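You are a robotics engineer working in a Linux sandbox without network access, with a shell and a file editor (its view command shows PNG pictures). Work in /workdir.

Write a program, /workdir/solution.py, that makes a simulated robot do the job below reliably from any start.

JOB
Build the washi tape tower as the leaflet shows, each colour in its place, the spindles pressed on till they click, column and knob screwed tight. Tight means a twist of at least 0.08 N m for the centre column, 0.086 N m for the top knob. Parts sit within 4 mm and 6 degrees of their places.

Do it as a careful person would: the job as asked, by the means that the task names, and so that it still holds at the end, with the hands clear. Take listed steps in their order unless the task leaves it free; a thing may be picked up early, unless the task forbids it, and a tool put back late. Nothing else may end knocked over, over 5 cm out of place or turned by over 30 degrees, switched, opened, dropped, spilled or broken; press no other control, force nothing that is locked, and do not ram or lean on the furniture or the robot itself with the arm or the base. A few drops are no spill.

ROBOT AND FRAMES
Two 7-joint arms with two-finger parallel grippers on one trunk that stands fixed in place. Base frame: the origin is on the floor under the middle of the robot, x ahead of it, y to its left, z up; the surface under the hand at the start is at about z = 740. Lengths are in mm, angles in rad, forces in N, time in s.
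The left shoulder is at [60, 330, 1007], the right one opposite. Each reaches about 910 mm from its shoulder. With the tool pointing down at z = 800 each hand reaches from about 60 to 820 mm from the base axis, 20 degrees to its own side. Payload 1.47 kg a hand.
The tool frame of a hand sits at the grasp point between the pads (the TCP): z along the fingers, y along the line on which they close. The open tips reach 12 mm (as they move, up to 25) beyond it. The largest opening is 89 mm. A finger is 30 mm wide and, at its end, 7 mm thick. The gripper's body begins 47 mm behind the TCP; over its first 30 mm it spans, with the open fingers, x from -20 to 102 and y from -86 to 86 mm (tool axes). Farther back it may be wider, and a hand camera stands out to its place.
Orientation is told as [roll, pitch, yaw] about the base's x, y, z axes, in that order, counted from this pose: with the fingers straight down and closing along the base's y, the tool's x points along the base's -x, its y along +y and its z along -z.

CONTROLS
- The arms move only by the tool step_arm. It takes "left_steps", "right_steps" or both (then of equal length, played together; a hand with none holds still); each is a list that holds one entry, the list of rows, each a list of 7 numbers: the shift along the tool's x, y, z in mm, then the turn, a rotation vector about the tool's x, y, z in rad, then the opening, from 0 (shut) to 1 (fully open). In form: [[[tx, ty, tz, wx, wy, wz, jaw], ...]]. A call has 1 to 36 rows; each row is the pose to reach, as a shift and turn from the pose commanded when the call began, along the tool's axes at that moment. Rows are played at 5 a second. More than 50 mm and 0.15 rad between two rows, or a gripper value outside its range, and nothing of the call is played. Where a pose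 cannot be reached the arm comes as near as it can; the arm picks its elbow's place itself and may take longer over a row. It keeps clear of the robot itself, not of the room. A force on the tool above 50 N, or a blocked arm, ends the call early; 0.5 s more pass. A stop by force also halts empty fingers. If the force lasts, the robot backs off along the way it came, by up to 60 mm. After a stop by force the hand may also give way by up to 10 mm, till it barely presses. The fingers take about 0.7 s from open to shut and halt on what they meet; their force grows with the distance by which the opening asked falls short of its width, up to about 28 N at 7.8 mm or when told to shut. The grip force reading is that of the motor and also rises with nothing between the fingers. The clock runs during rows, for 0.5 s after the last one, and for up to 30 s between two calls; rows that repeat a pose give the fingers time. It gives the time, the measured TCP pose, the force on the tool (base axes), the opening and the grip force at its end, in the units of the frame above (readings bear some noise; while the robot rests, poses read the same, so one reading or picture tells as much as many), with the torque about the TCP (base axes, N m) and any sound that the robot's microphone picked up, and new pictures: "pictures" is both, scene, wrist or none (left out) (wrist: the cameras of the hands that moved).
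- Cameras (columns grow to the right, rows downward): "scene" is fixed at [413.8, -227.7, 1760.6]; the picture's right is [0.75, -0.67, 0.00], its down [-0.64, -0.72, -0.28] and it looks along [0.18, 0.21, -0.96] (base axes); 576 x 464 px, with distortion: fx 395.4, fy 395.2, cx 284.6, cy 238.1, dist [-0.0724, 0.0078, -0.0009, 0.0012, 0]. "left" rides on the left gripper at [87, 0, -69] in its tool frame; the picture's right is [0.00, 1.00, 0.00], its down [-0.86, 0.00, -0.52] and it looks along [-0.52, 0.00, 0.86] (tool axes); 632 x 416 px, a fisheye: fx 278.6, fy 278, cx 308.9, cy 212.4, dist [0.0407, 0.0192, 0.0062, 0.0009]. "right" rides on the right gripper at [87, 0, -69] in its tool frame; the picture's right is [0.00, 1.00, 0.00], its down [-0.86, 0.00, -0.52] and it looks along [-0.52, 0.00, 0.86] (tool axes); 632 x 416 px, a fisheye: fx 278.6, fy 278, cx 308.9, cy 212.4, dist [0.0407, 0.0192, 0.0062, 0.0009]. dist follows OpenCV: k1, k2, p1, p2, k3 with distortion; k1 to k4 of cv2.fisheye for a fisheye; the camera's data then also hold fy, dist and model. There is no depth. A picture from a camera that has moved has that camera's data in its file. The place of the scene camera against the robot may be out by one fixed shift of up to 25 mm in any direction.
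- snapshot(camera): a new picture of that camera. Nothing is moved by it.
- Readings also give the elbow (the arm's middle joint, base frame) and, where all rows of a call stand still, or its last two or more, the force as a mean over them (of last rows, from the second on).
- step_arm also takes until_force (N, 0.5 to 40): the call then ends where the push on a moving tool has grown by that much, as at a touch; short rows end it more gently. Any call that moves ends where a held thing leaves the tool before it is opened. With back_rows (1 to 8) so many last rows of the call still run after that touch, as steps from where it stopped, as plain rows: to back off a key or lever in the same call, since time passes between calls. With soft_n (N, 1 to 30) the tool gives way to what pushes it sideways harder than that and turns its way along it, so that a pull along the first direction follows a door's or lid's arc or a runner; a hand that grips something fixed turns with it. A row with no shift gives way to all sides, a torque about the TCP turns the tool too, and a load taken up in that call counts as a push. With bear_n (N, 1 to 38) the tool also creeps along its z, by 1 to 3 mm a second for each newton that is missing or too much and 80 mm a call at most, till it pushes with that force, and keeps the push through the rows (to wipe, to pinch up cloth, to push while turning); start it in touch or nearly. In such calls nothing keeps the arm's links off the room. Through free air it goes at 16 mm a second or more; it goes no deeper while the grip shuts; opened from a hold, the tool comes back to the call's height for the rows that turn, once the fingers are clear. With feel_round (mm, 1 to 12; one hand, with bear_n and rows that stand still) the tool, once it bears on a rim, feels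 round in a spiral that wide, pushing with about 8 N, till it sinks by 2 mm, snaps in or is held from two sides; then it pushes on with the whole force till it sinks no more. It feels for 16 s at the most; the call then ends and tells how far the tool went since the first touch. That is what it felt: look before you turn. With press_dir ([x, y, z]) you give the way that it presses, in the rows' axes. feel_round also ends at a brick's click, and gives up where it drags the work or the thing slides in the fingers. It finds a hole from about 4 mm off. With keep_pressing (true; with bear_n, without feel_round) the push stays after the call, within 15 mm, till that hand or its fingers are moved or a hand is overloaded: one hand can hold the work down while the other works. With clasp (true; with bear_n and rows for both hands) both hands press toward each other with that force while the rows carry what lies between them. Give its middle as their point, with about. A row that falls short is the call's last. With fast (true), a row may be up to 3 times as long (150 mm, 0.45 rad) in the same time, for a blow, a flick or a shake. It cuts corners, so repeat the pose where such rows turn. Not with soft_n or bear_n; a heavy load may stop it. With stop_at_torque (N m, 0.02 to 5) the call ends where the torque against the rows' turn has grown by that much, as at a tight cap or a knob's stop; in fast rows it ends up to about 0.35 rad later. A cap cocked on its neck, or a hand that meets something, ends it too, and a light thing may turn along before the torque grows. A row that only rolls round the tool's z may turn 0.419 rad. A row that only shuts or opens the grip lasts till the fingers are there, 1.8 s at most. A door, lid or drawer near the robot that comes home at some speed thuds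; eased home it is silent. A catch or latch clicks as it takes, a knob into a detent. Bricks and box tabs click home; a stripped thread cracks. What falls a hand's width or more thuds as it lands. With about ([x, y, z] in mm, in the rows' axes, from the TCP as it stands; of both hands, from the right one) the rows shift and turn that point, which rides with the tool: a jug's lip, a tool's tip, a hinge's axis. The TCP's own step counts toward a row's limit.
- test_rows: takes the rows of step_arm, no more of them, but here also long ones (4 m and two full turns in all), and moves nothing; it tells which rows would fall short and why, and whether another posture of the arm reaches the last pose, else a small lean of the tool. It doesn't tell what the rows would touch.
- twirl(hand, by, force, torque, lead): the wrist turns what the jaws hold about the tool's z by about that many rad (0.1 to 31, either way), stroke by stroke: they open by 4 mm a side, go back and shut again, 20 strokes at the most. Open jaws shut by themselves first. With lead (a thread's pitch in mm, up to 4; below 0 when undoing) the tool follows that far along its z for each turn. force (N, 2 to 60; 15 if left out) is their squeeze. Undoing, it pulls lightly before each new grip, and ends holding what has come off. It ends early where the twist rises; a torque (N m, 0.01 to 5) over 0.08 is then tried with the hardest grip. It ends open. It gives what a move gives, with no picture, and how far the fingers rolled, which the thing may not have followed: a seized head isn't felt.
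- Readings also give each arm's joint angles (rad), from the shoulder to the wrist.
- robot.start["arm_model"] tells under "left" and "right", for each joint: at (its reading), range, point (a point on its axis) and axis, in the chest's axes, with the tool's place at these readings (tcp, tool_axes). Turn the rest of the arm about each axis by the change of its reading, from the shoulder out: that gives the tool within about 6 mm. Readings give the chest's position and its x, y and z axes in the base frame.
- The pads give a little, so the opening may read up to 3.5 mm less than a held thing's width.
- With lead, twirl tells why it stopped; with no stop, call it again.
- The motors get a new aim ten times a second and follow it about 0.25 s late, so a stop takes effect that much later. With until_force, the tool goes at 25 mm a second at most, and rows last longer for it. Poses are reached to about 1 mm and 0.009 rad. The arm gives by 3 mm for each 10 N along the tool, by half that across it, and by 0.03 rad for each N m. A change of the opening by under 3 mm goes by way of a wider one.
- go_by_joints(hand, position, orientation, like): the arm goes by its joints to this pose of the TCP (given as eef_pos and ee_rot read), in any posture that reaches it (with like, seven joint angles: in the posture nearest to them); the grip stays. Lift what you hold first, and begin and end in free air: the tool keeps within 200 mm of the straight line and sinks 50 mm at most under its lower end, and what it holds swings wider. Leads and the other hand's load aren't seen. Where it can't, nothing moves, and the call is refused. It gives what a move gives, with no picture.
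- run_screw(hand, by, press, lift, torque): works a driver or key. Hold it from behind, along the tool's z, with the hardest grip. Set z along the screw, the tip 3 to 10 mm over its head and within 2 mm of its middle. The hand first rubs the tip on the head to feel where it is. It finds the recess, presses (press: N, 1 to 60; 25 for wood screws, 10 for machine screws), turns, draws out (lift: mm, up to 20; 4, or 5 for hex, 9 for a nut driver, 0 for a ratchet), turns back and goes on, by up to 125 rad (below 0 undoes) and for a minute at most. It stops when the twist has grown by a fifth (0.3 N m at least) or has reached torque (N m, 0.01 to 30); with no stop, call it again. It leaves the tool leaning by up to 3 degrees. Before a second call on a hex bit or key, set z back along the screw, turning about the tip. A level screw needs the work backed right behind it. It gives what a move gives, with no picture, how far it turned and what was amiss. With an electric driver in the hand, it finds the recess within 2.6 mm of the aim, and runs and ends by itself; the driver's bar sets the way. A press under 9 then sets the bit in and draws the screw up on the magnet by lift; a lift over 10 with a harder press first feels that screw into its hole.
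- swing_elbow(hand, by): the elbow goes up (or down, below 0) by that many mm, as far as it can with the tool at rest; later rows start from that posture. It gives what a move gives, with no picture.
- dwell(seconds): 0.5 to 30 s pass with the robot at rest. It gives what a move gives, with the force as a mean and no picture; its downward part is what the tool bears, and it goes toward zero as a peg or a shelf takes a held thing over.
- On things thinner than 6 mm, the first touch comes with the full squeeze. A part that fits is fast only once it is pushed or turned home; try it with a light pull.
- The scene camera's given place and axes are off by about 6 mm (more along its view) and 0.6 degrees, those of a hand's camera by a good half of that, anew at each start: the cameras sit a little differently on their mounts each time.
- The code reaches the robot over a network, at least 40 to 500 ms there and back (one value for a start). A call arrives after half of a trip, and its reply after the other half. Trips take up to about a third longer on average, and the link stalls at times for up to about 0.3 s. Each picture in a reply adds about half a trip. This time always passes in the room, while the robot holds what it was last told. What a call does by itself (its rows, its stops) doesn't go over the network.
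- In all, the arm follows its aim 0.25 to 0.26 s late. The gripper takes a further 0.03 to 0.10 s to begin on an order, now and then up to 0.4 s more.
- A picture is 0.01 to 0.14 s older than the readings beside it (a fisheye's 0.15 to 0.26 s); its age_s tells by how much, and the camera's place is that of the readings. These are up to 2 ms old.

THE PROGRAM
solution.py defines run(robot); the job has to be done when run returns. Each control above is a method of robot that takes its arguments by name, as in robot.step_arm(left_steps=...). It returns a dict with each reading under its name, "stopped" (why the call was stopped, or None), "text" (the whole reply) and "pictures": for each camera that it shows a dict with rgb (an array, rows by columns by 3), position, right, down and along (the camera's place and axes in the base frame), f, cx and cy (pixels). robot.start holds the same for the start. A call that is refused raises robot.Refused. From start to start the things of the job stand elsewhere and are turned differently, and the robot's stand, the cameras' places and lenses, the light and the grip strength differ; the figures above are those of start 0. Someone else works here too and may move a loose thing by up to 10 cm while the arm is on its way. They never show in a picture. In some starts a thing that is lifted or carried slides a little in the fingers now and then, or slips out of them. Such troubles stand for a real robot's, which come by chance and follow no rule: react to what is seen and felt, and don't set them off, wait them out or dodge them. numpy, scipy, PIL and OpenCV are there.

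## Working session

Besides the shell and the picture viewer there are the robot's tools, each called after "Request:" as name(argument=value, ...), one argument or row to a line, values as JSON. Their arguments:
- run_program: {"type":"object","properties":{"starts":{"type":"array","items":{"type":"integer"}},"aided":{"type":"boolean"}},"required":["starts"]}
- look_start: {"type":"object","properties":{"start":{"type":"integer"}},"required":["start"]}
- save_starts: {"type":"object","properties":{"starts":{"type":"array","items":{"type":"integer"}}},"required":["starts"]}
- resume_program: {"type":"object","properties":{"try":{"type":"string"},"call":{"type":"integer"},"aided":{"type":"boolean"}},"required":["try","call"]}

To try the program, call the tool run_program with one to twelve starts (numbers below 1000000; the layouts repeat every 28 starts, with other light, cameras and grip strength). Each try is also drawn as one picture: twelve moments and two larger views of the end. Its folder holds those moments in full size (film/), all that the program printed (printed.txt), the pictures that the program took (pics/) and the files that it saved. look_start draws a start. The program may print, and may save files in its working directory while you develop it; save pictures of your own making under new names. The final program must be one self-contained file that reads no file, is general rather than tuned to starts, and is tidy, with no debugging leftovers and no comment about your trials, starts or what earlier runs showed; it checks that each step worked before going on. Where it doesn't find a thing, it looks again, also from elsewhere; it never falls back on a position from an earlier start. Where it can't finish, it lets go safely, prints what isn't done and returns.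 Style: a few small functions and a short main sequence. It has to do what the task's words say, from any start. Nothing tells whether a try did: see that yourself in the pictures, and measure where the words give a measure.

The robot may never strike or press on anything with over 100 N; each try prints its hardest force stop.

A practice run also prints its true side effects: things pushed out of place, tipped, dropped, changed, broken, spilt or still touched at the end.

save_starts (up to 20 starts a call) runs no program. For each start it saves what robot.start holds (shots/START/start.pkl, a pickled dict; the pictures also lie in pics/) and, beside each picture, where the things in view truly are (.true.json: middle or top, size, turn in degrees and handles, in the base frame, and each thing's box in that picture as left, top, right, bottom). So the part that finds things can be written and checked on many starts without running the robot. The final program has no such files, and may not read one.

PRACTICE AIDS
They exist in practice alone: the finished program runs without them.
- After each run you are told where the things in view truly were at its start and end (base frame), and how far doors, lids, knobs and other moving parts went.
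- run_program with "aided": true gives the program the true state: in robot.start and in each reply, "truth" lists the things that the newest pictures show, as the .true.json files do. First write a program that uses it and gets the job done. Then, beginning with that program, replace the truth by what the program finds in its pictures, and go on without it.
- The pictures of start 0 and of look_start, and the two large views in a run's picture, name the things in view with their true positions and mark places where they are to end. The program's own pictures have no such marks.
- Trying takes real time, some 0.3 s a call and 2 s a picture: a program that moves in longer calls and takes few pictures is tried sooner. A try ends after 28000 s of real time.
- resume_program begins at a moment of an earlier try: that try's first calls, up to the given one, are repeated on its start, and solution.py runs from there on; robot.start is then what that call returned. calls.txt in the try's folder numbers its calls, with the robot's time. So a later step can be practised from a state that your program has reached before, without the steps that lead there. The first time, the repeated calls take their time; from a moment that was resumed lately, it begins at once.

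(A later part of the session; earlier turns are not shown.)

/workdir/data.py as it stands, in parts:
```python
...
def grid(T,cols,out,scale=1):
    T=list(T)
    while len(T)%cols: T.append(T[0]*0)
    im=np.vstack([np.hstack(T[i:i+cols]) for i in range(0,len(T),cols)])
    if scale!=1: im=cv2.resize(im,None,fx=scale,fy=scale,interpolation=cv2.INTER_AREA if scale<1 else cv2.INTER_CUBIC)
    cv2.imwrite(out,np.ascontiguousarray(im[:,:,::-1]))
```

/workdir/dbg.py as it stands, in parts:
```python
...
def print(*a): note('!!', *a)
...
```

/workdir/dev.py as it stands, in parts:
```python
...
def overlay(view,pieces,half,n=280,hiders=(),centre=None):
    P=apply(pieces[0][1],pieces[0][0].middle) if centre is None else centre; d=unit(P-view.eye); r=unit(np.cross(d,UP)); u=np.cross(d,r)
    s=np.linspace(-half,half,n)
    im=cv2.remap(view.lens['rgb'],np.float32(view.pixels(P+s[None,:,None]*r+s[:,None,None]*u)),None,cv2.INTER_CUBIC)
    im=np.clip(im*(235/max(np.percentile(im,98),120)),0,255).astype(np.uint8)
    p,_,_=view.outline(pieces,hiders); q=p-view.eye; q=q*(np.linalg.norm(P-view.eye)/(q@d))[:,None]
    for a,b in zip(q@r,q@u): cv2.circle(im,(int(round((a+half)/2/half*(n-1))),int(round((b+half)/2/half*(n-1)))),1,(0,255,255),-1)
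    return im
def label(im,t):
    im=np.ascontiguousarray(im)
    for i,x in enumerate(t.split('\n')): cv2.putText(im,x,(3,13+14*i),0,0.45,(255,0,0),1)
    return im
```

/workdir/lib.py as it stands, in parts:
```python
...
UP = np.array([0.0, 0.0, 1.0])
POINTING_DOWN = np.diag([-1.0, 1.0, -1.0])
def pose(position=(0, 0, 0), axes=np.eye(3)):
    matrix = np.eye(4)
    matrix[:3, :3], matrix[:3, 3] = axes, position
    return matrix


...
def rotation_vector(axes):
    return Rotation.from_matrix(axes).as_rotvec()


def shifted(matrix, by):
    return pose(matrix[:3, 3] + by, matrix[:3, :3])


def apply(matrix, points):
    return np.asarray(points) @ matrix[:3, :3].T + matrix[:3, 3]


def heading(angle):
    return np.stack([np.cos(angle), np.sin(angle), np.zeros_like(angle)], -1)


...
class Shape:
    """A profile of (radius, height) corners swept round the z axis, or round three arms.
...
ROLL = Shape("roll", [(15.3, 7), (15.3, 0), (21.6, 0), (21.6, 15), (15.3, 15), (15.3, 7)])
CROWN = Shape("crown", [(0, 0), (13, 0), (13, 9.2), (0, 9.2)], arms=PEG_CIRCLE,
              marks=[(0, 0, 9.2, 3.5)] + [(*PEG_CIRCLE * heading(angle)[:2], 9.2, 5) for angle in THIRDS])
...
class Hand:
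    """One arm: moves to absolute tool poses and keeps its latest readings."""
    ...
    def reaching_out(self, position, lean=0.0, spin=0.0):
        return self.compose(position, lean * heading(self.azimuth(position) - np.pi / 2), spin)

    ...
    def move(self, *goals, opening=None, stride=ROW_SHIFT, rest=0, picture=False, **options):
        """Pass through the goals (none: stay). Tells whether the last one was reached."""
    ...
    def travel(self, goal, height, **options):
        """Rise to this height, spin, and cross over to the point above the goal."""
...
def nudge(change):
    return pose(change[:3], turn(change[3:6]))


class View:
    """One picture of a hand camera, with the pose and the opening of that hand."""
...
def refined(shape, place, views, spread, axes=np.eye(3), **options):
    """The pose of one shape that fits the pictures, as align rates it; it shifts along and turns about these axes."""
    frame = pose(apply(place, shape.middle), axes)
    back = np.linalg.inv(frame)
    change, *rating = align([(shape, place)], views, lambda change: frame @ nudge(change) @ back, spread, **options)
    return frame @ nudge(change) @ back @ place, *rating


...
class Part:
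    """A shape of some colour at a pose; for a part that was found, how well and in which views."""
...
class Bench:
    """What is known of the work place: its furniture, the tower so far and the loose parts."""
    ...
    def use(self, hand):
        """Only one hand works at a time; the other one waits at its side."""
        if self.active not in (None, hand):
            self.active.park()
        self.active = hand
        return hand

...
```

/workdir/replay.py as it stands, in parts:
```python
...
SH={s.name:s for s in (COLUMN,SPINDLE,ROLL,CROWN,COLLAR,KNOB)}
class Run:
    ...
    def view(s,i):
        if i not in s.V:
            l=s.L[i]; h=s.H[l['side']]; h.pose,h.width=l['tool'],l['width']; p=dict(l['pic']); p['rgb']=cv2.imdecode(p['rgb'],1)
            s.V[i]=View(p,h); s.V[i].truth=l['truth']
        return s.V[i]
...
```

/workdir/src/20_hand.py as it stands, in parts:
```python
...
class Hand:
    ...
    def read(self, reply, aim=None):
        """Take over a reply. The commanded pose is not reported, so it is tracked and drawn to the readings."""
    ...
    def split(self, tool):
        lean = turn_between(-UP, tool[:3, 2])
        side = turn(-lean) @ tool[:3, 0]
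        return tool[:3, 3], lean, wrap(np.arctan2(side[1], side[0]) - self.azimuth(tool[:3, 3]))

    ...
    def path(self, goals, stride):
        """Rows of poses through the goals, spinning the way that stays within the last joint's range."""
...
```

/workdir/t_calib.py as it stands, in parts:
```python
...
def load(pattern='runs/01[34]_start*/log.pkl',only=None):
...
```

```bash
cd /workdir && python - <<'P'
from replay import *
I=[]
for name in ('020_start12','020_start23'):
    r=Run(name); last=None
    for i,l in enumerate(r.L):
        if l['load'] and l['load'][0]=='roll' and len(I)<20 and (last is None or l['load'][1]!=last[0] or i-last[1]<2):
            if last is None or l['load'][1]!=last[0]: last=l['load'][1],i
            v=r.view(i); I.append(label(overlay(v,[(ROLL,l['tool']@l['load'][2])],45,250),f'{name[9:]} v{i}'))
grid(I,5,'view/t1.png')
P
```

```text
(no output)
```

View /workdir/view/t1.png

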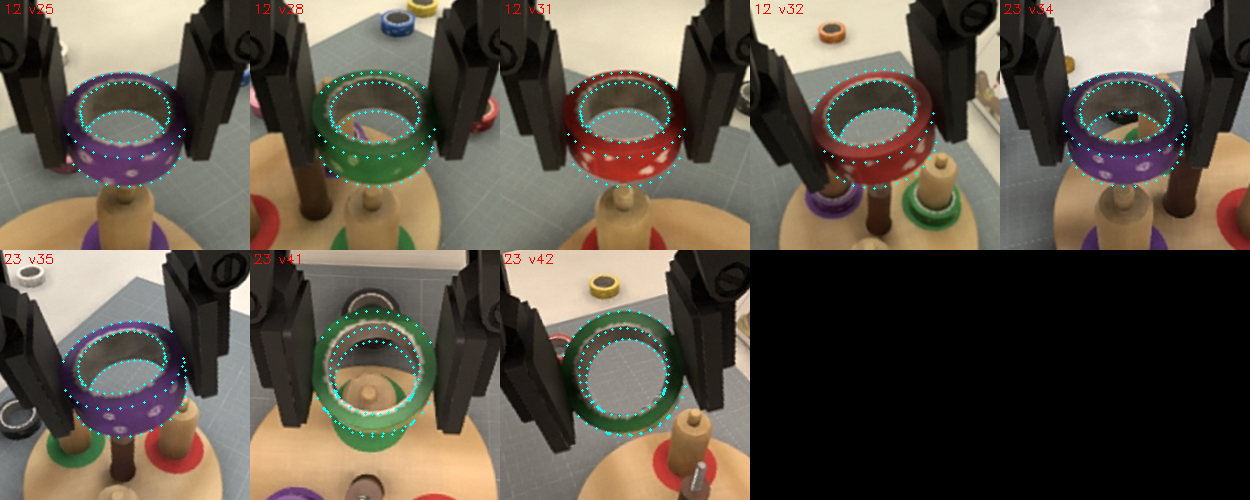

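```bash
cd /workdir && f(){ sed -n "$2p" runs/020_start$1/trace.txt | sed -e 's/ \(left\|right\) joints allow.*of: \[[^]]*\]//' -e 's/ j \[[^]]*\]//' -e 's/stopped in row.*as was.*/STOP/' | cut -c1-150; echo; }; sed -n 300,385p runs/020_start0/trace.txt | grep -v '^      #' | cut -c1-130; f 2 '386,394'; f 10 '408,415'; sed -n 416,430p runs/020_start10/trace.txt | grep found; grep -n -e 'knob' runs/020_start10/trace.txt | cut -c1-130; f 5 '108,116'; sed -n 117,130p runs/020_start5/trace.txt | grep found
```

```text
  seat #213 v45 blue roll l [581. -40. 810.] q0.41 d1.4 err[ 0.4 -0.1  0.4] tilt0/0 lean0
STEP yellow roll #213 cpu60
 pick #215 v46 yellow roll l [852. 208. 747.] q0.81 d0.5 err[-0.2  0.4  0.5] tilt0/0 lean34
  load #219 v47 yellow roll w43.4 su0.72/0.76 d[0.4 0.1 0. ] r-0.1 err[0.2 0.3 0.1] tilt0/0
  tower su0.64 d[0.1 0.2] r-0.0 err[ 0.5  0.3 -0.1] tilt0/0
   low #222 yellow roll [-0.1  0.1 16.6] 
   low #223 yellow roll [-0.5  0.1 -0.4] 
  seat #226 v48 yellow roll l [656.   4. 810.] q0.74 d0.9 err[0.  0.3 0.4] tilt0/0 lean34
STEP crown #226 cpu61
 pick #231 v49 crown r [ 697. -201.  754.] q0.52 d0.3 err[-0.4 -0.6  0.7] tilt0/0 lean0
  load #236 v50 crown w26.1 su0.87/0.87 d[-0.2 -0.  -0. ] r-0.0 err[ 0.2 -0.5  0.5] tilt0/0
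  tower su0.54 d[ 0.1 -0.2] r-0.0 err[ 0.6  0.1 -0.1] tilt0/0
   low #239 crown [-0.8 -0.3 19.8] 
   low #243 crown [0.6 0.5 9. ] stop
   low #247 crown [ 0.  -0.7  9.8] stop
   low #252 crown [0.2 0.4 9.4] stop
   low #255 crown [-0.1 -0.3 10.7] stop
   low #257 crown [-0.4 -0.1 10.7] stop
!! Trying again: the crown does not go on.
  tower su0.37 d[0. 0.] r0.0 err[ 0.6  0.1 -0.1] tilt0/0
  tower su0.37 d[0. 0.] r0.0 err[ 0.6  0.1 -0.1] tilt0/0
 found 0 of 0 v51
  load #266 v54 crown w26.1 su0.88/0.88 d[-0.  0. -0.] r0.0 err[ 0.  -0.4  0.5] tilt0/0
  tower su0.51 d[-0.2  0.2] r0.0 err[ 0.4  0.3 -0.1] tilt0/0
   low #269 crown [-0.4 -0.5 20.3] 
      #276 t786 r 13  [657.3, -353.3, 896.6] w 47.1 F [-0.3, -0.8, 0.6]
 pick #276 v55 knob r [ 657. -347.  754.] q0.32 d0.8  lean23
      #277 t792 r 4 uf [657.6, -352.7, 771.0] w 47.1 F [0.0, 0.5, -0.4]
      #278 t794 r 1  [657.5, -352.5, 772.0] w 29.2 F [-0.6, 0.0, 0.1]
      #279 t795 r 3  [657.6, -352.6, 903.7] w 29.2 F [-0.8, -0.7, 0.1]
      #280 t799 r 12  [623.7, -85.0, 905.1] w 29.2 F [0.9, 0.1, 0.9]
  load #280 v56 knob w29.2 su0.50/0.71 d[-1.4  0.1  0.6] r5.0 
  tower su0.69 d[-0.3  0.5] r-0.0 err[ 0.3  0.4 -0.1] tilt0/0
!! Trying again: the knob has shifted in the fingers.

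      #293 t847 r 5  [622.9, -71.7, 896.7] w 35.0 F [-0.1, 0.2, 0.0]
  seat #293 v59 crown r [639. -47. 834.] q0.62 d0.6 err[0.1 0.2 0.5] tilt0/0 lean0
STEP collar #293 cpu68
      #294 t851 r 8  [618.5, 93.4, 896.0] w 41.8 F [1.0, -0.8, -0.2]
 pick #294 v60 collar r [618.  94. 754.] q0.67 d0.4 err[ 0.2 -0.2  0.6] tilt0/0 lean0
      #295 t857 r 4 uf [616.9, 96.9, 774.3] w 41.8 F [-0.4, 1.3, 0.1]
      #296 t858 r 1  [616.7, 96.9, 773.9] w 0.1 F [0.4, 0.9, 1.1]
!! Trying again: the fingers did not get hold of the collar.

 found 1 of 1 v61 collar[702. 108.]q0.47t0
29: found 16 of 16 v0 knob[ 639. -440.]q0.58t0
451:STEP knob #322 cpu73
455: pick #325 v67 knob r [ 638. -440.  753.] q0.50 d0.4  lean0
461:  load #330 v68 knob w29.5 su0.62/0.73 d[-1.7  0.1  1.7] r-0.3 
463:!! Trying again: the knob has shifted in the fingers.
475:  load #339 v72 knob w29.5 su0.72/0.71 d[-0.   0.1  0. ] r-0.0 
478:   low #341 knob [-240.5   36.9 -109. ] stop
483: pick #345 v73 knob r [399.   3. 753.] q0.52 d3.1  lean0
488:  load #349 v74 knob w29.8 su0.60/0.70 d[0.1 0.  0. ] r-0.0 
495:   low #354 knob [-0.7 -0.   5.5] stop
497:   low #355 knob [-0.7 -0.   5.5] stop
  load #84 v21 spindle w27.7 su0.32/0.43 d[-1.  -0.   1.4] r0.2 err[-0.9 -0.8  0.4] tilt0/5
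      #85 t314 l 4 uf [598.9, 77.2, 801.8] w 27.7 F [0.1, 0.5, -0.2]
      #86 t316 l 11 uf [599.0, 77.0, 800.2] w 27.7 F [-0.4, 0.0, 0.7] STOP
   low #86 spindle [  -0.4 -198.3  -23.1] stop
      #87 t316 l 1  [599.0, 78.0, 800.3] w 36.9 F [-0.4, -0.8, 0.0]
      #88 t318 l 3  [598.1, 77.9, 896.7] w 36.9 F [0.4, -0.3, -0.8]
      #89 t323 l 14  [580.5, 59.6, 896.6] w 45.3 F [0.7, -0.1, -0.4]
 pick #89 v22 spindle l [581.  59. 783.] q0.12 d1.9 err[-1.7  1.6  0.6] tilt0/0 lean0
!! Trying again: the spindle is not where it was.

 found 6 of 6 v23 spindle[583.  58.]q0.63t0 purple roll[496.  77.]q0.48t0 green roll[666. 115.]q0.51t0 red roll[500. 175.]q0.44t15 knob[640.  -9.]q0.48t0 collar[517. -45.]q0.64t0
```

```bash
cd /workdir
python - <<'P'
import glob,re,numpy as np
np.set_printoptions(suppress=True,precision=1,linewidth=200)
E=[]
for f in glob.glob('runs/020_*/trace.txt'):
    T=open(f).read().split('\n')
    for i,l in enumerate(T):
        if l.startswith(' pick') and 'lean0' in l and 'crown' not in l and 'tilt90' not in l and ' uf ' in T[i+1]:
            m=np.array(re.search(r'\[([^]]*)\]',l).group(1).split(),float); g=lambda s:np.array(eval(re.search(r'\[[^]]*\]',s).group(0)))
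            E.append((np.linalg.norm((g(T[i+1])-m)[:2]),f[9:16],i,(g(T[i+1])-m)[:2],(g(T[i-1])-m)[:2]))
print(np.percentile([e[0] for e in E],[50,80,90,95]))
for e in sorted(E,key=lambda e:-e[0])[:14]: print(*e[1:])
P
sed -n 341,362p runs/020_start0/trace.txt | sed -e 's/ \(left\|right\) joints allow.*of: \[[^]]*\]//' -e 's/ j \[[^]]*\]//' -e 's/stopped in row.*as was.*/STOP/' | grep -e ' uf' -e low | cut -c1-110; grep -h 'low.* crown' runs/020_*/trace.txt | awk '{print $NF=="stop"}' | sort | uniq -c; grep -h 'low.* crown.*stop' runs/020_*/trace.txt
```

```text
[1.2 2.2 3.1 4.2]
start6/ 112 [-7.2 -3.3] [-4.  -4.7]
start7/ 100 [-7.9 -0.4] [-10.   -0.2]
start11 188 [-4.9  1.1] [-6.6  0. ]
start8/ 110 [-4.7  0.4] [-1.4  0.6]
start5/ 61 [-3.9 -2.5] [2.  2.2]
start8/ 436 [-4.5  0. ] [1.7 2.1]
start0/ 240 [-0.5  4.2] [-1.6  0.4]
start8/ 448 [ 1.  -4.1] [-1.9 -0.3]
start8/ 139 [ 2.3 -2.8] [-1.8  3.7]
start8/ 400 [ 2.7 -1.7] [-1.5 -0.8]
start10 271 [1.1 2.9] [-0.1 -2.8]
start10 411 [-1.1  2.9] [ 0.5 -0.6]
start8/ 282 [-3.   0.6] [ 2.6 -1.5]
start6/ 271 [ 2.7 -1.4] [-3.8  2.7]
      #243 t615 r 11 uf [643.7, -63.2, 864.0] w 26.1 F [0.8, 0.7, 0.4] STOP
   low #243 crown [0.6 0.5 9. ] stop
      #247 t620 r 11 uf [645.1, -61.6, 864.7] w 26.1 F [-1.0, -0.9, 0.7] STOP
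   low #247 crown [ 0.  -0.7  9.8] stop
      #252 t625 r 11 uf [643.7, -63.3, 864.4] w 26.1 F [1.2, 1.5, 0.9] STOP
   low #252 crown [0.2 0.4 9.4] stop
      #255 t629 r 11 uf [645.6, -61.7, 865.7] w 26.1 F [-0.5, 0.1, 0.9] STOP
   low #255 crown [-0.1 -0.3 10.7] stop
      #257 t632 r 11 uf [643.6, -63.3, 865.6] w 26.1 F [0.4, 0.6, 1.2] STOP
   low #257 crown [-0.4 -0.1 10.7] stop
     31 0
      7 1
   low #243 crown [0.6 0.5 9. ] stop
   low #247 crown [ 0.  -0.7  9.8] stop
   low #252 crown [0.2 0.4 9.4] stop
   low #255 crown [-0.1 -0.3 10.7] stop
   low #257 crown [-0.4 -0.1 10.7] stop
   low #255 crown [-0.5  0.5 -0.2] stop
   low #317 crown [ 0.5  0.5 -0.3] stop
```

```bash
cd /workdir && cat lib.py > solution.py && cat >> solution.py <<'P'


def run(robot):
    np.set_printoptions(suppress=True, linewidth=200)
    out, C = [], {}
    class Spy:
        start, Refused = robot.start, robot.Refused
        def __getattr__(self, name):
            def call(**kw):
                r = getattr(robot, name)(**kw)
                side = kw.get('hand') or ('left' if 'left_steps' in kw else 'right')
                M = pose(r[side + '_eef_pos'], Rotation.from_euler("xyz", r[side + "_ee_rot"]).as_matrix() @ POINTING_DOWN)
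                if name == 'go_by_joints':
                    C[side] = pose(kw['position'], Rotation.from_euler('xyz', kw['orientation']).as_matrix() @ POINTING_DOWN); d = 0
                else:
                    row = np.array(kw[side + '_steps'][0][-1]); C[side] = C[side] @ nudge(row[:6]); d = np.linalg.norm(row[:3])
                out.append([side[0], name[:4], round(d), (M - C[side])[:3, 3].round(1), (1000 * rotation_vector(M[:3, :3] @ C[side][:3, :3].T)).round(), r['stopped'] or ''])
                return r
            return call
    b = Bench(Spy()); rng = np.random.default_rng(1)
    for h in b.hands: C[h.side] = h.pose
    _read = Hand.read
    def read(self, reply, aim=None):
        _read(self, reply, aim); out[-1] += ['miss', (self.pose - aim)[:3, 3].round(1)]; return reply
    Hand.read = read
    for h in b.hands:
        b.use(h)
        for k in range(6):
            t = h.reaching_out([rng.uniform(380, 680), h.sign * rng.uniform(0, 350), 960], 0, rng.uniform(-1, 1))
            h.travel(t, 960, rest=4); h.move(shifted(t, -110 * UP), until_force=7); h.move(opening=0); h.move(opening=60)
    open('out.txt', 'w').write('\n'.join(' '.join(map(str, l)) for l in out))
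P
```

```text
(no output)
```

Request:
run_program(
  starts=[8],
  aided=true,
)

```text
start 8: the program ran to its end; ended at 149 s after 65 calls; force stops 0; side effects: none; picture: runs/021_start8/film.png
truly, at the start (base frame, mm): tower base middle [632.0, -139.0, 767.0], turned -90.0 degrees; new washi roll middle [579.0, 163.0, 755.0], turned 139.0 degrees; new washi roll middle [530.0, -267.0, 756.0], turned -146.0 degrees; new washi roll middle [707.0, 60.0, 756.0], turned 6.0 degrees; new washi roll middle [803.0, 246.0, 747.0], turned 135.0 degrees; new washi roll middle [400.0, 95.0, 747.0], turned -49.0 degrees; new washi roll middle [572.0, 237.0, 747.0], turned 49.0 degrees; new washi roll middle [599.0, 77.0, 756.0], turned -141.0 degrees; new washi roll middle [457.0, -19.0, 755.0], turned 139.0 degrees; new washi roll middle [694.0, 224.0, 747.0], turned 121.0 degrees; three-armed crown middle [382.0, -343.0, 744.0], turned -90.0 degrees; brass collar middle [586.0, -260.0, 753.0], turned -6.0 degrees; centre column middle [679.0, -320.0, 790.0], turned -135.0 degrees; tape spindle middle [415.0, -125.0, 774.0], turned 129.0 degrees; tape spindle middle [520.0, -335.0, 782.0], turned -170.0 degrees; tape spindle middle [440.0, -179.0, 774.0], turned -18.0 degrees
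truly, at the end (base frame, mm): tower base middle [632.0, -139.0, 767.0], turned -90.0 degrees; new washi roll middle [579.0, 163.0, 755.0], turned 139.0 degrees; new washi roll middle [530.0, -267.0, 756.0], turned -146.0 degrees; new washi roll middle [707.0, 60.0, 756.0], turned 6.0 degrees; new washi roll middle [803.0, 246.0, 747.0], turned 135.0 degrees; new washi roll middle [400.0, 95.0, 747.0], turned -49.0 degrees; new washi roll middle [572.0, 237.0, 747.0], turned 49.0 degrees; new washi roll middle [599.0, 77.0, 756.0], turned -141.0 degrees; new washi roll middle [457.0, -19.0, 755.0], turned 139.0 degrees; new washi roll middle [694.0, 224.0, 747.0], turned 121.0 degrees; three-armed crown middle [382.0, -343.0, 744.0], turned -90.0 degrees; brass collar middle [586.0, -260.0, 753.0], turned -6.0 degrees; centre column middle [679.0, -320.0, 790.0], turned -135.0 degrees; tape spindle middle [415.0, -125.0, 774.0], turned 129.0 degrees; tape spindle middle [520.0, -335.0, 782.0], turned -170.0 degrees; tape spindle middle [440.0, -179.0, 774.0], turned -18.0 degrees
```

```bash
cd /workdir && ls runs | tail -2; cat runs/021_start8/out.txt | tr -s ' ' | head -70
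```

```text
020_start8
021_start8
l go_b 0 [ 0. -0.1 0.1] [ 2. 1. -2.] miss [ 0. -0.1 0.1]
l step 241 [ 0.4 0.3 -1.5] [ 1. -1. -2.] miss [ 0.1 0.3 -1.8]
l step 109 [-1. 2. -0.6] [ 1. -4. -1.] miss [-1.5 1.6 0.3]
l step 0 [-1. 2.1 -0.6] [ 1. -4. -1.] miss [-0.4 0.5 0.1]
l step 0 [-1. 2.1 -0.6] [ 1. -4. -1.] miss [-0.2 0.3 0. ]
l step 110 [-0.8 0.5 1.7] [ 1. -1. -1.] miss [ 0.5 -1.3 2.3]
l step 260 [ 0.6 -0.7 -1.8] [-0. -0. 1.] miss [ 1.9 -1.2 -2.9]
l step 108 [-5.6 0.1 -0.2] [-2. 1. 2.] miss [-6. 0.6 1.1]
l step 0 [-5. 0.2 -0.1] [-2. 1. 4.] miss [0. 0.2 0.2]
l step 0 [-5. 0.2 -0.1] [-2. 1. 4.] miss [0. 0.1 0.1]
l step 109 [-2. -0.5 -1.5] [-3. -1. 4.] miss [ 3. -0.8 -1.3]
l step 48 [-1.6 -0.7 -0.1] [ 3. 3. -2.] miss [ 1.1 -0.2 1.3]
l step 111 [ 0.1 -0.4 -1. ] [-4. 1. -3.] miss [ 2.3 -0.1 -0.4]
l step 0 [ 0.2 -0.4 -0.7] [-4. 1. -3.] miss [ 0.7 -0. 0.2]
l step 0 [ 0.2 -0.5 -0.7] [-4. 1. -3.] miss [ 0.4 -0.1 0.1]
l step 110 [ 1.4 -1.9 -2.6] [-4. 1. -3.] miss [ 1.3 -1.9 -1.8]
l step 272 [ 0.5 1.8 -0.3] [ 4. 2. -2.] miss [-1. 2.5 2.1]
l step 112 [-0.5 -0.4 1. ] [ 5. -1. -2.] miss [-1. -2.1 1.7]
l step 0 [-0.6 -0.4 1. ] [ 5. -1. -2.] miss [-0.3 -0.4 0.4]
l step 0 [-0.6 -0.4 1. ] [ 5. -1. -2.] miss [-0.2 -0.3 0.2]
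l step 108 [ 1.2 -0.8 1.3] [ 3. -5. -2.] miss [1.8 0. 0.4]
l step 92 [ 0.3 0.5 -0.7] [-1. -1. -0.] miss [-0.3 1.4 -2.3]
l step 108 [-1.8 -0.6 0. ] [-4. 4. 2.] miss [-2.2 -0.7 0.2]
l step 0 [-2. -0.8 0.2] [ 1. -2. 1.] miss [-0.8 -0.4 0.3]
l step 0 [-2. -0.8 0.1] [ 1. -2. 1.] miss [-0.5 -0.2 0.1]
l step 110 [-0.1 3.6 1.7] [ 1. -6. 2.] miss [1.7 4.4 1.6]
l step 235 [0.6 0.8 0.8] [ 3. -1. 1.] miss [ 0.5 -2.3 -0.7]
l step 109 [-1. -3.6 2.8] [-1. -1. -1.] miss [-1.5 -5.3 1.8]
l step 0 [-1. -3.5 2.9] [-1. -1. -1.] miss [-0.2 -0.4 0.3]
l step 0 [-1. -3.6 2.9] [-1. -1. -1.] miss [-0.1 -0.4 0.2]
l step 78 [-1.5 -0.3 2.7] [-1. -1. -1.] miss [-0.6 3.1 -0.1]
l step 370 [ 0.1 -2.4 1.6] [-2. 1. 3.] miss [ 1.3 -1.8 -0.4]
r go_b 0 [ 0. -0.3 -0.1] [-2. -1. -1.] miss [ 0. -0.3 -0.1]
r step 187 [-0.1 -1.1 -1.1] [-1. 2. -4.] miss [-0.4 -0.7 -0.8]
r step 110 [-0.4 0.4 0. ] [ 1. 4. -6.] miss [-0.2 1.2 0.7]
r step 0 [-0.7 0.2 -0.4] [1. 4. 1.] miss [-0.4 0.3 -0.1]
r step 0 [-0.5 0.2 -0.4] [-2. 3. 1.] miss [-0. 0.2 -0.1]
r step 110 [-0.4 -0.6 -1.4] [-1. 2. 1.] miss [-0.3 -0.9 -1.1]
r step 82 [1.8 2.6 1.1] [-1. -0. -3.] miss [2. 2.8 2.1]
r step 112 [-0.4 1.9 -0.5] [-3. 0. -1.] miss [-1.9 -0.2 -1.3]
r step 0 [-0.2 1.8 0.7] [-2. -2. -1.] miss [-0.3 -0.1 0.9]
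r step 0 [-0.2 1.8 0.7] [-2. -2. -1.] miss [-0.2 -0.1 0.5]
r step 110 [-1.7 3.3 -2.3] [-2. -2. -1.] miss [-1.3 1.2 -2.7]
r go_b 0 [0.3 0.2 0. ] [-1. 2. -4.] miss [0.3 0.2 0. ]
r step 224 [ 0.9 -2.1 -0.5] [ 2. -0. 1.] miss [ 1.1 -1.4 -0.2]
r step 110 [-2.7 -0. 1. ] [ 4. -2. 5.] miss [-3.3 1.4 1.4]
r step 0 [-2.6 -0.2 0.7] [ 4. -2. 5.] miss [-0.4 0. -0.1]
r step 0 [-2.6 -0.2 0.7] [ 4. -2. 5.] miss [-0.2 0. -0. ]
r step 109 [-0.5 0.2 0.6] [ 5. -4. 5.] miss [ 2.2 0.9 -0.1]
r go_b 0 [ 0.1 0.7 -0.4] [0. 1. 2.] miss [ 0.1 0.7 -0.4]
r step 282 [-1.3 0.2 0.5] [ 4. 1. -2.] miss [-0.9 0.4 0.4]
r step 110 [-1.3 -0.7 -1.4] [ 1. -2. -1.] miss [-0.4 -1.2 -1.7]
r step 0 [-1.4 -0.8 -1.7] [ 1. -2. -1.] miss [-0.2 -0.4 -0.8]
r step 0 [-1.3 -0.8 -1.7] [ 1. -2. -1.] miss [-0. -0.3 -0.5]
r step 112 [ 1.1 1.6 -0.7] [ 2. -2. 1.] miss [2.6 2.4 0.7]
r go_b 0 [-0.1 0. 0. ] [-0. 5. -6.] miss [-0.1 0. 0. ]
r step 72 [-0.5 -0.6 2.8] [ 3. -2. 2.] miss [-0.5 -0.1 3.1]
r step 113 [-1.9 0.4 1.9] [-1. -3. 3.] miss [-1.8 0.7 -0.3]
r step 0 [-1.6 -0.4 2.2] [-1. -3. 3.] miss [-0.3 -0.6 0.2]
r step 0 [-1.6 -0.4 2.2] [-1. -3. 3.] miss [-0.2 -0.4 0.1]
r step 110 [-1.2 1. -0.4] [-0. -2. 3.] miss [ 0.7 1.1 -2.5]
r step 192 [-2.4 1.5 1.3] [ 3. -2. -4.] miss [-1.6 0.5 0.9]
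r step 111 [-1.3 1.1 2.1] [ 4. -0. -3.] miss [ 0.4 -0.5 1.1]
r step 0 [-1.4 1.1 2.2] [ 4. -0. -3.] miss [ 0.1 -0.3 0.6]
r step 0 [-1.4 1.1 2.2] [ 4. -0. -3.] miss [ 0.1 -0.2 0.4]
```

```bash
cd /workdir
cat > t_held.py <<'P'
from replay import *
import os
def held(pattern='runs/0[12][90]_start*'):
    f='view/held.pkl'
    if not os.path.exists(f):
        out=[]
        for d in sorted(glob.glob(pattern)):
            if not os.path.exists(d+'/log.pkl') or d[5:8] not in('019','020'): continue
            r=Run(d[5:])
            for i,l in enumerate(r.L):
                if l['load'] and not r.L[i-1]['load'] and not (d.endswith('019_start0') and i>42):
                    h=r.H[l['side']]; out.append(dict(l,run=d[5:],i=i,mount=h.mount,white=h.white,loose=None))
        pickle.dump(out,open(f,'wb'))
    for l in pickle.load(open(f,'rb')):
        h=types.SimpleNamespace(side=l['side'],pose=l['tool'],width=l['width'],mount=l['mount'],white=l['white'],load=Part(SH[l['load'][0]],*l['load'][1:]))
        l['view']=lambda l=l,h=h:View(dict(l['pic'],rgb=cv2.imdecode(l['pic']['rgb'],1)),h)
        m=apply(l['tool'],h.load.middle); T=[t for t in l['truth'] if l['load'][0] in t['name']]
        t=min(T,key=lambda t:np.linalg.norm(m-t['centre'])) if T else None
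        if t and np.linalg.norm(m-t['centre'])>20: t=None
        if t:
            t=dict(t,centre=np.array(t['centre'],float)+[0,0,.4])
            if h.load.shape is CROWN: t['centre']-=12.5*heading(np.radians(t['yaw']-90))
        yield l,h,t
if __name__=='__main__':
    D=list(held()); print(len(D))
    def score(name,shapes,spread):
        S=[(l['view'](),h) for l,h,t in D if h.load.shape.name==name][::3 if name=='roll' else 1]
        for tag,sh in shapes:
            R=[refined(sh,h.pose@h.load.place,[v],spread,h.pose[:3,:3],reaches=(4,3,2,2)) for v,h in S]
            d=np.array([(np.linalg.inv(h.pose)@r[0]-h.load.place)[:3,3] for r,(v,h) in zip(R,S)])
            print(name,tag,'su',np.mean([r[1] for r in R]).round(3),np.percentile([r[1] for r in R],5).round(2),'d',np.median(d,0),d.std(0))
    sp=[1,.3,1,.003,.005,.003]
    def roll(i,o,h,c=0): return (i,o,h,c),Shape('roll',[(i,7),(i,0),(o-c,0)]+([(o,c),(o,h-c)] if c else [])+[(o-c,h),(i,h),(i,7)])
    score('roll',[roll(15.3,21.6,15),roll(15.3,22,15),roll(15,21.6,15),roll(15,22,15),roll(15,22,14.5),roll(14.7,22,15),roll(15,22.3,15),roll(15,22,15.4)],sp)
P
python t_held.py
```

```text
274
roll (15.3, 21.6, 15, 0) su 0.673 0.5 d [-0.46  0.06 -0.26] [0.3  0.09 0.27]
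roll (15.3, 22, 15, 0) su 0.576 0.49 d [-0.82  0.02 -0.25] [0.33 0.08 0.26]
roll (15, 21.6, 15, 0) su 0.593 0.46 d [-0.37  0.07 -0.59] [0.28 0.08 0.3 ]
roll (15, 22, 15, 0) su 0.529 0.42 d [-0.76  0.04 -0.58] [0.33 0.07 0.26]
roll (15, 22, 14.5, 0) su 0.558 0.42 d [-0.71  0.06 -0.87] [0.3  0.07 0.25]
roll (14.7, 22, 15, 0) su 0.484 0.34 d [-0.69  0.   -0.8 ] [0.37 0.08 0.33]
roll (15, 22.3, 15, 0) su 0.473 0.35 d [-0.88  0.02 -0.43] [0.47 0.08 0.31]
roll (15, 22, 15.4, 0) su 0.486 0.4 d [-0.74  0.02 -0.3 ] [0.4  0.08 0.28]
```

```bash
cd /workdir && ls && wc -l src/*.py && cat build.sh
```

```text
build.sh
cam.py
collect.py
data.py
dbg.py
dev.py
ed.py
exp.py
fk.py
lib.py
lib_base.py
pics
rep.py
replay.py
runs
sheet.py
shots
solution.py
src
start0
t_base.py
t_bw.py
t_calib.py
t_col.py
t_colours.py
t_dbg.py
t_dims.py
t_dims2.py
t_find.py
t_find2.py
t_ground.py
t_held.py
t_knob.py
t_leaf.py
t_lens.py
t_lens2.py
t_mos.py
t_ov.py
t_plan.py
t_pv.py
t_slope.py
view
zoom.py
   10 src/00_head.py
   50 src/10_geometry.py
  124 src/15_shapes.py
  163 src/20_hand.py
  116 src/30_view.py
   91 src/40_find.py
  137 src/45_parts.py
  178 src/50_bench.py
  152 src/60_plan.py
  188 src/70_act.py
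   55 src/80_main.py
 1264 total
#!/bin/bash
cd /workdir
python - <<'P'
import glob
open('lib.py','w').write('\n\n\n'.join(open(f).read().strip('\n') for f in sorted(glob.glob('src/*.py')))+'\n')
P
```

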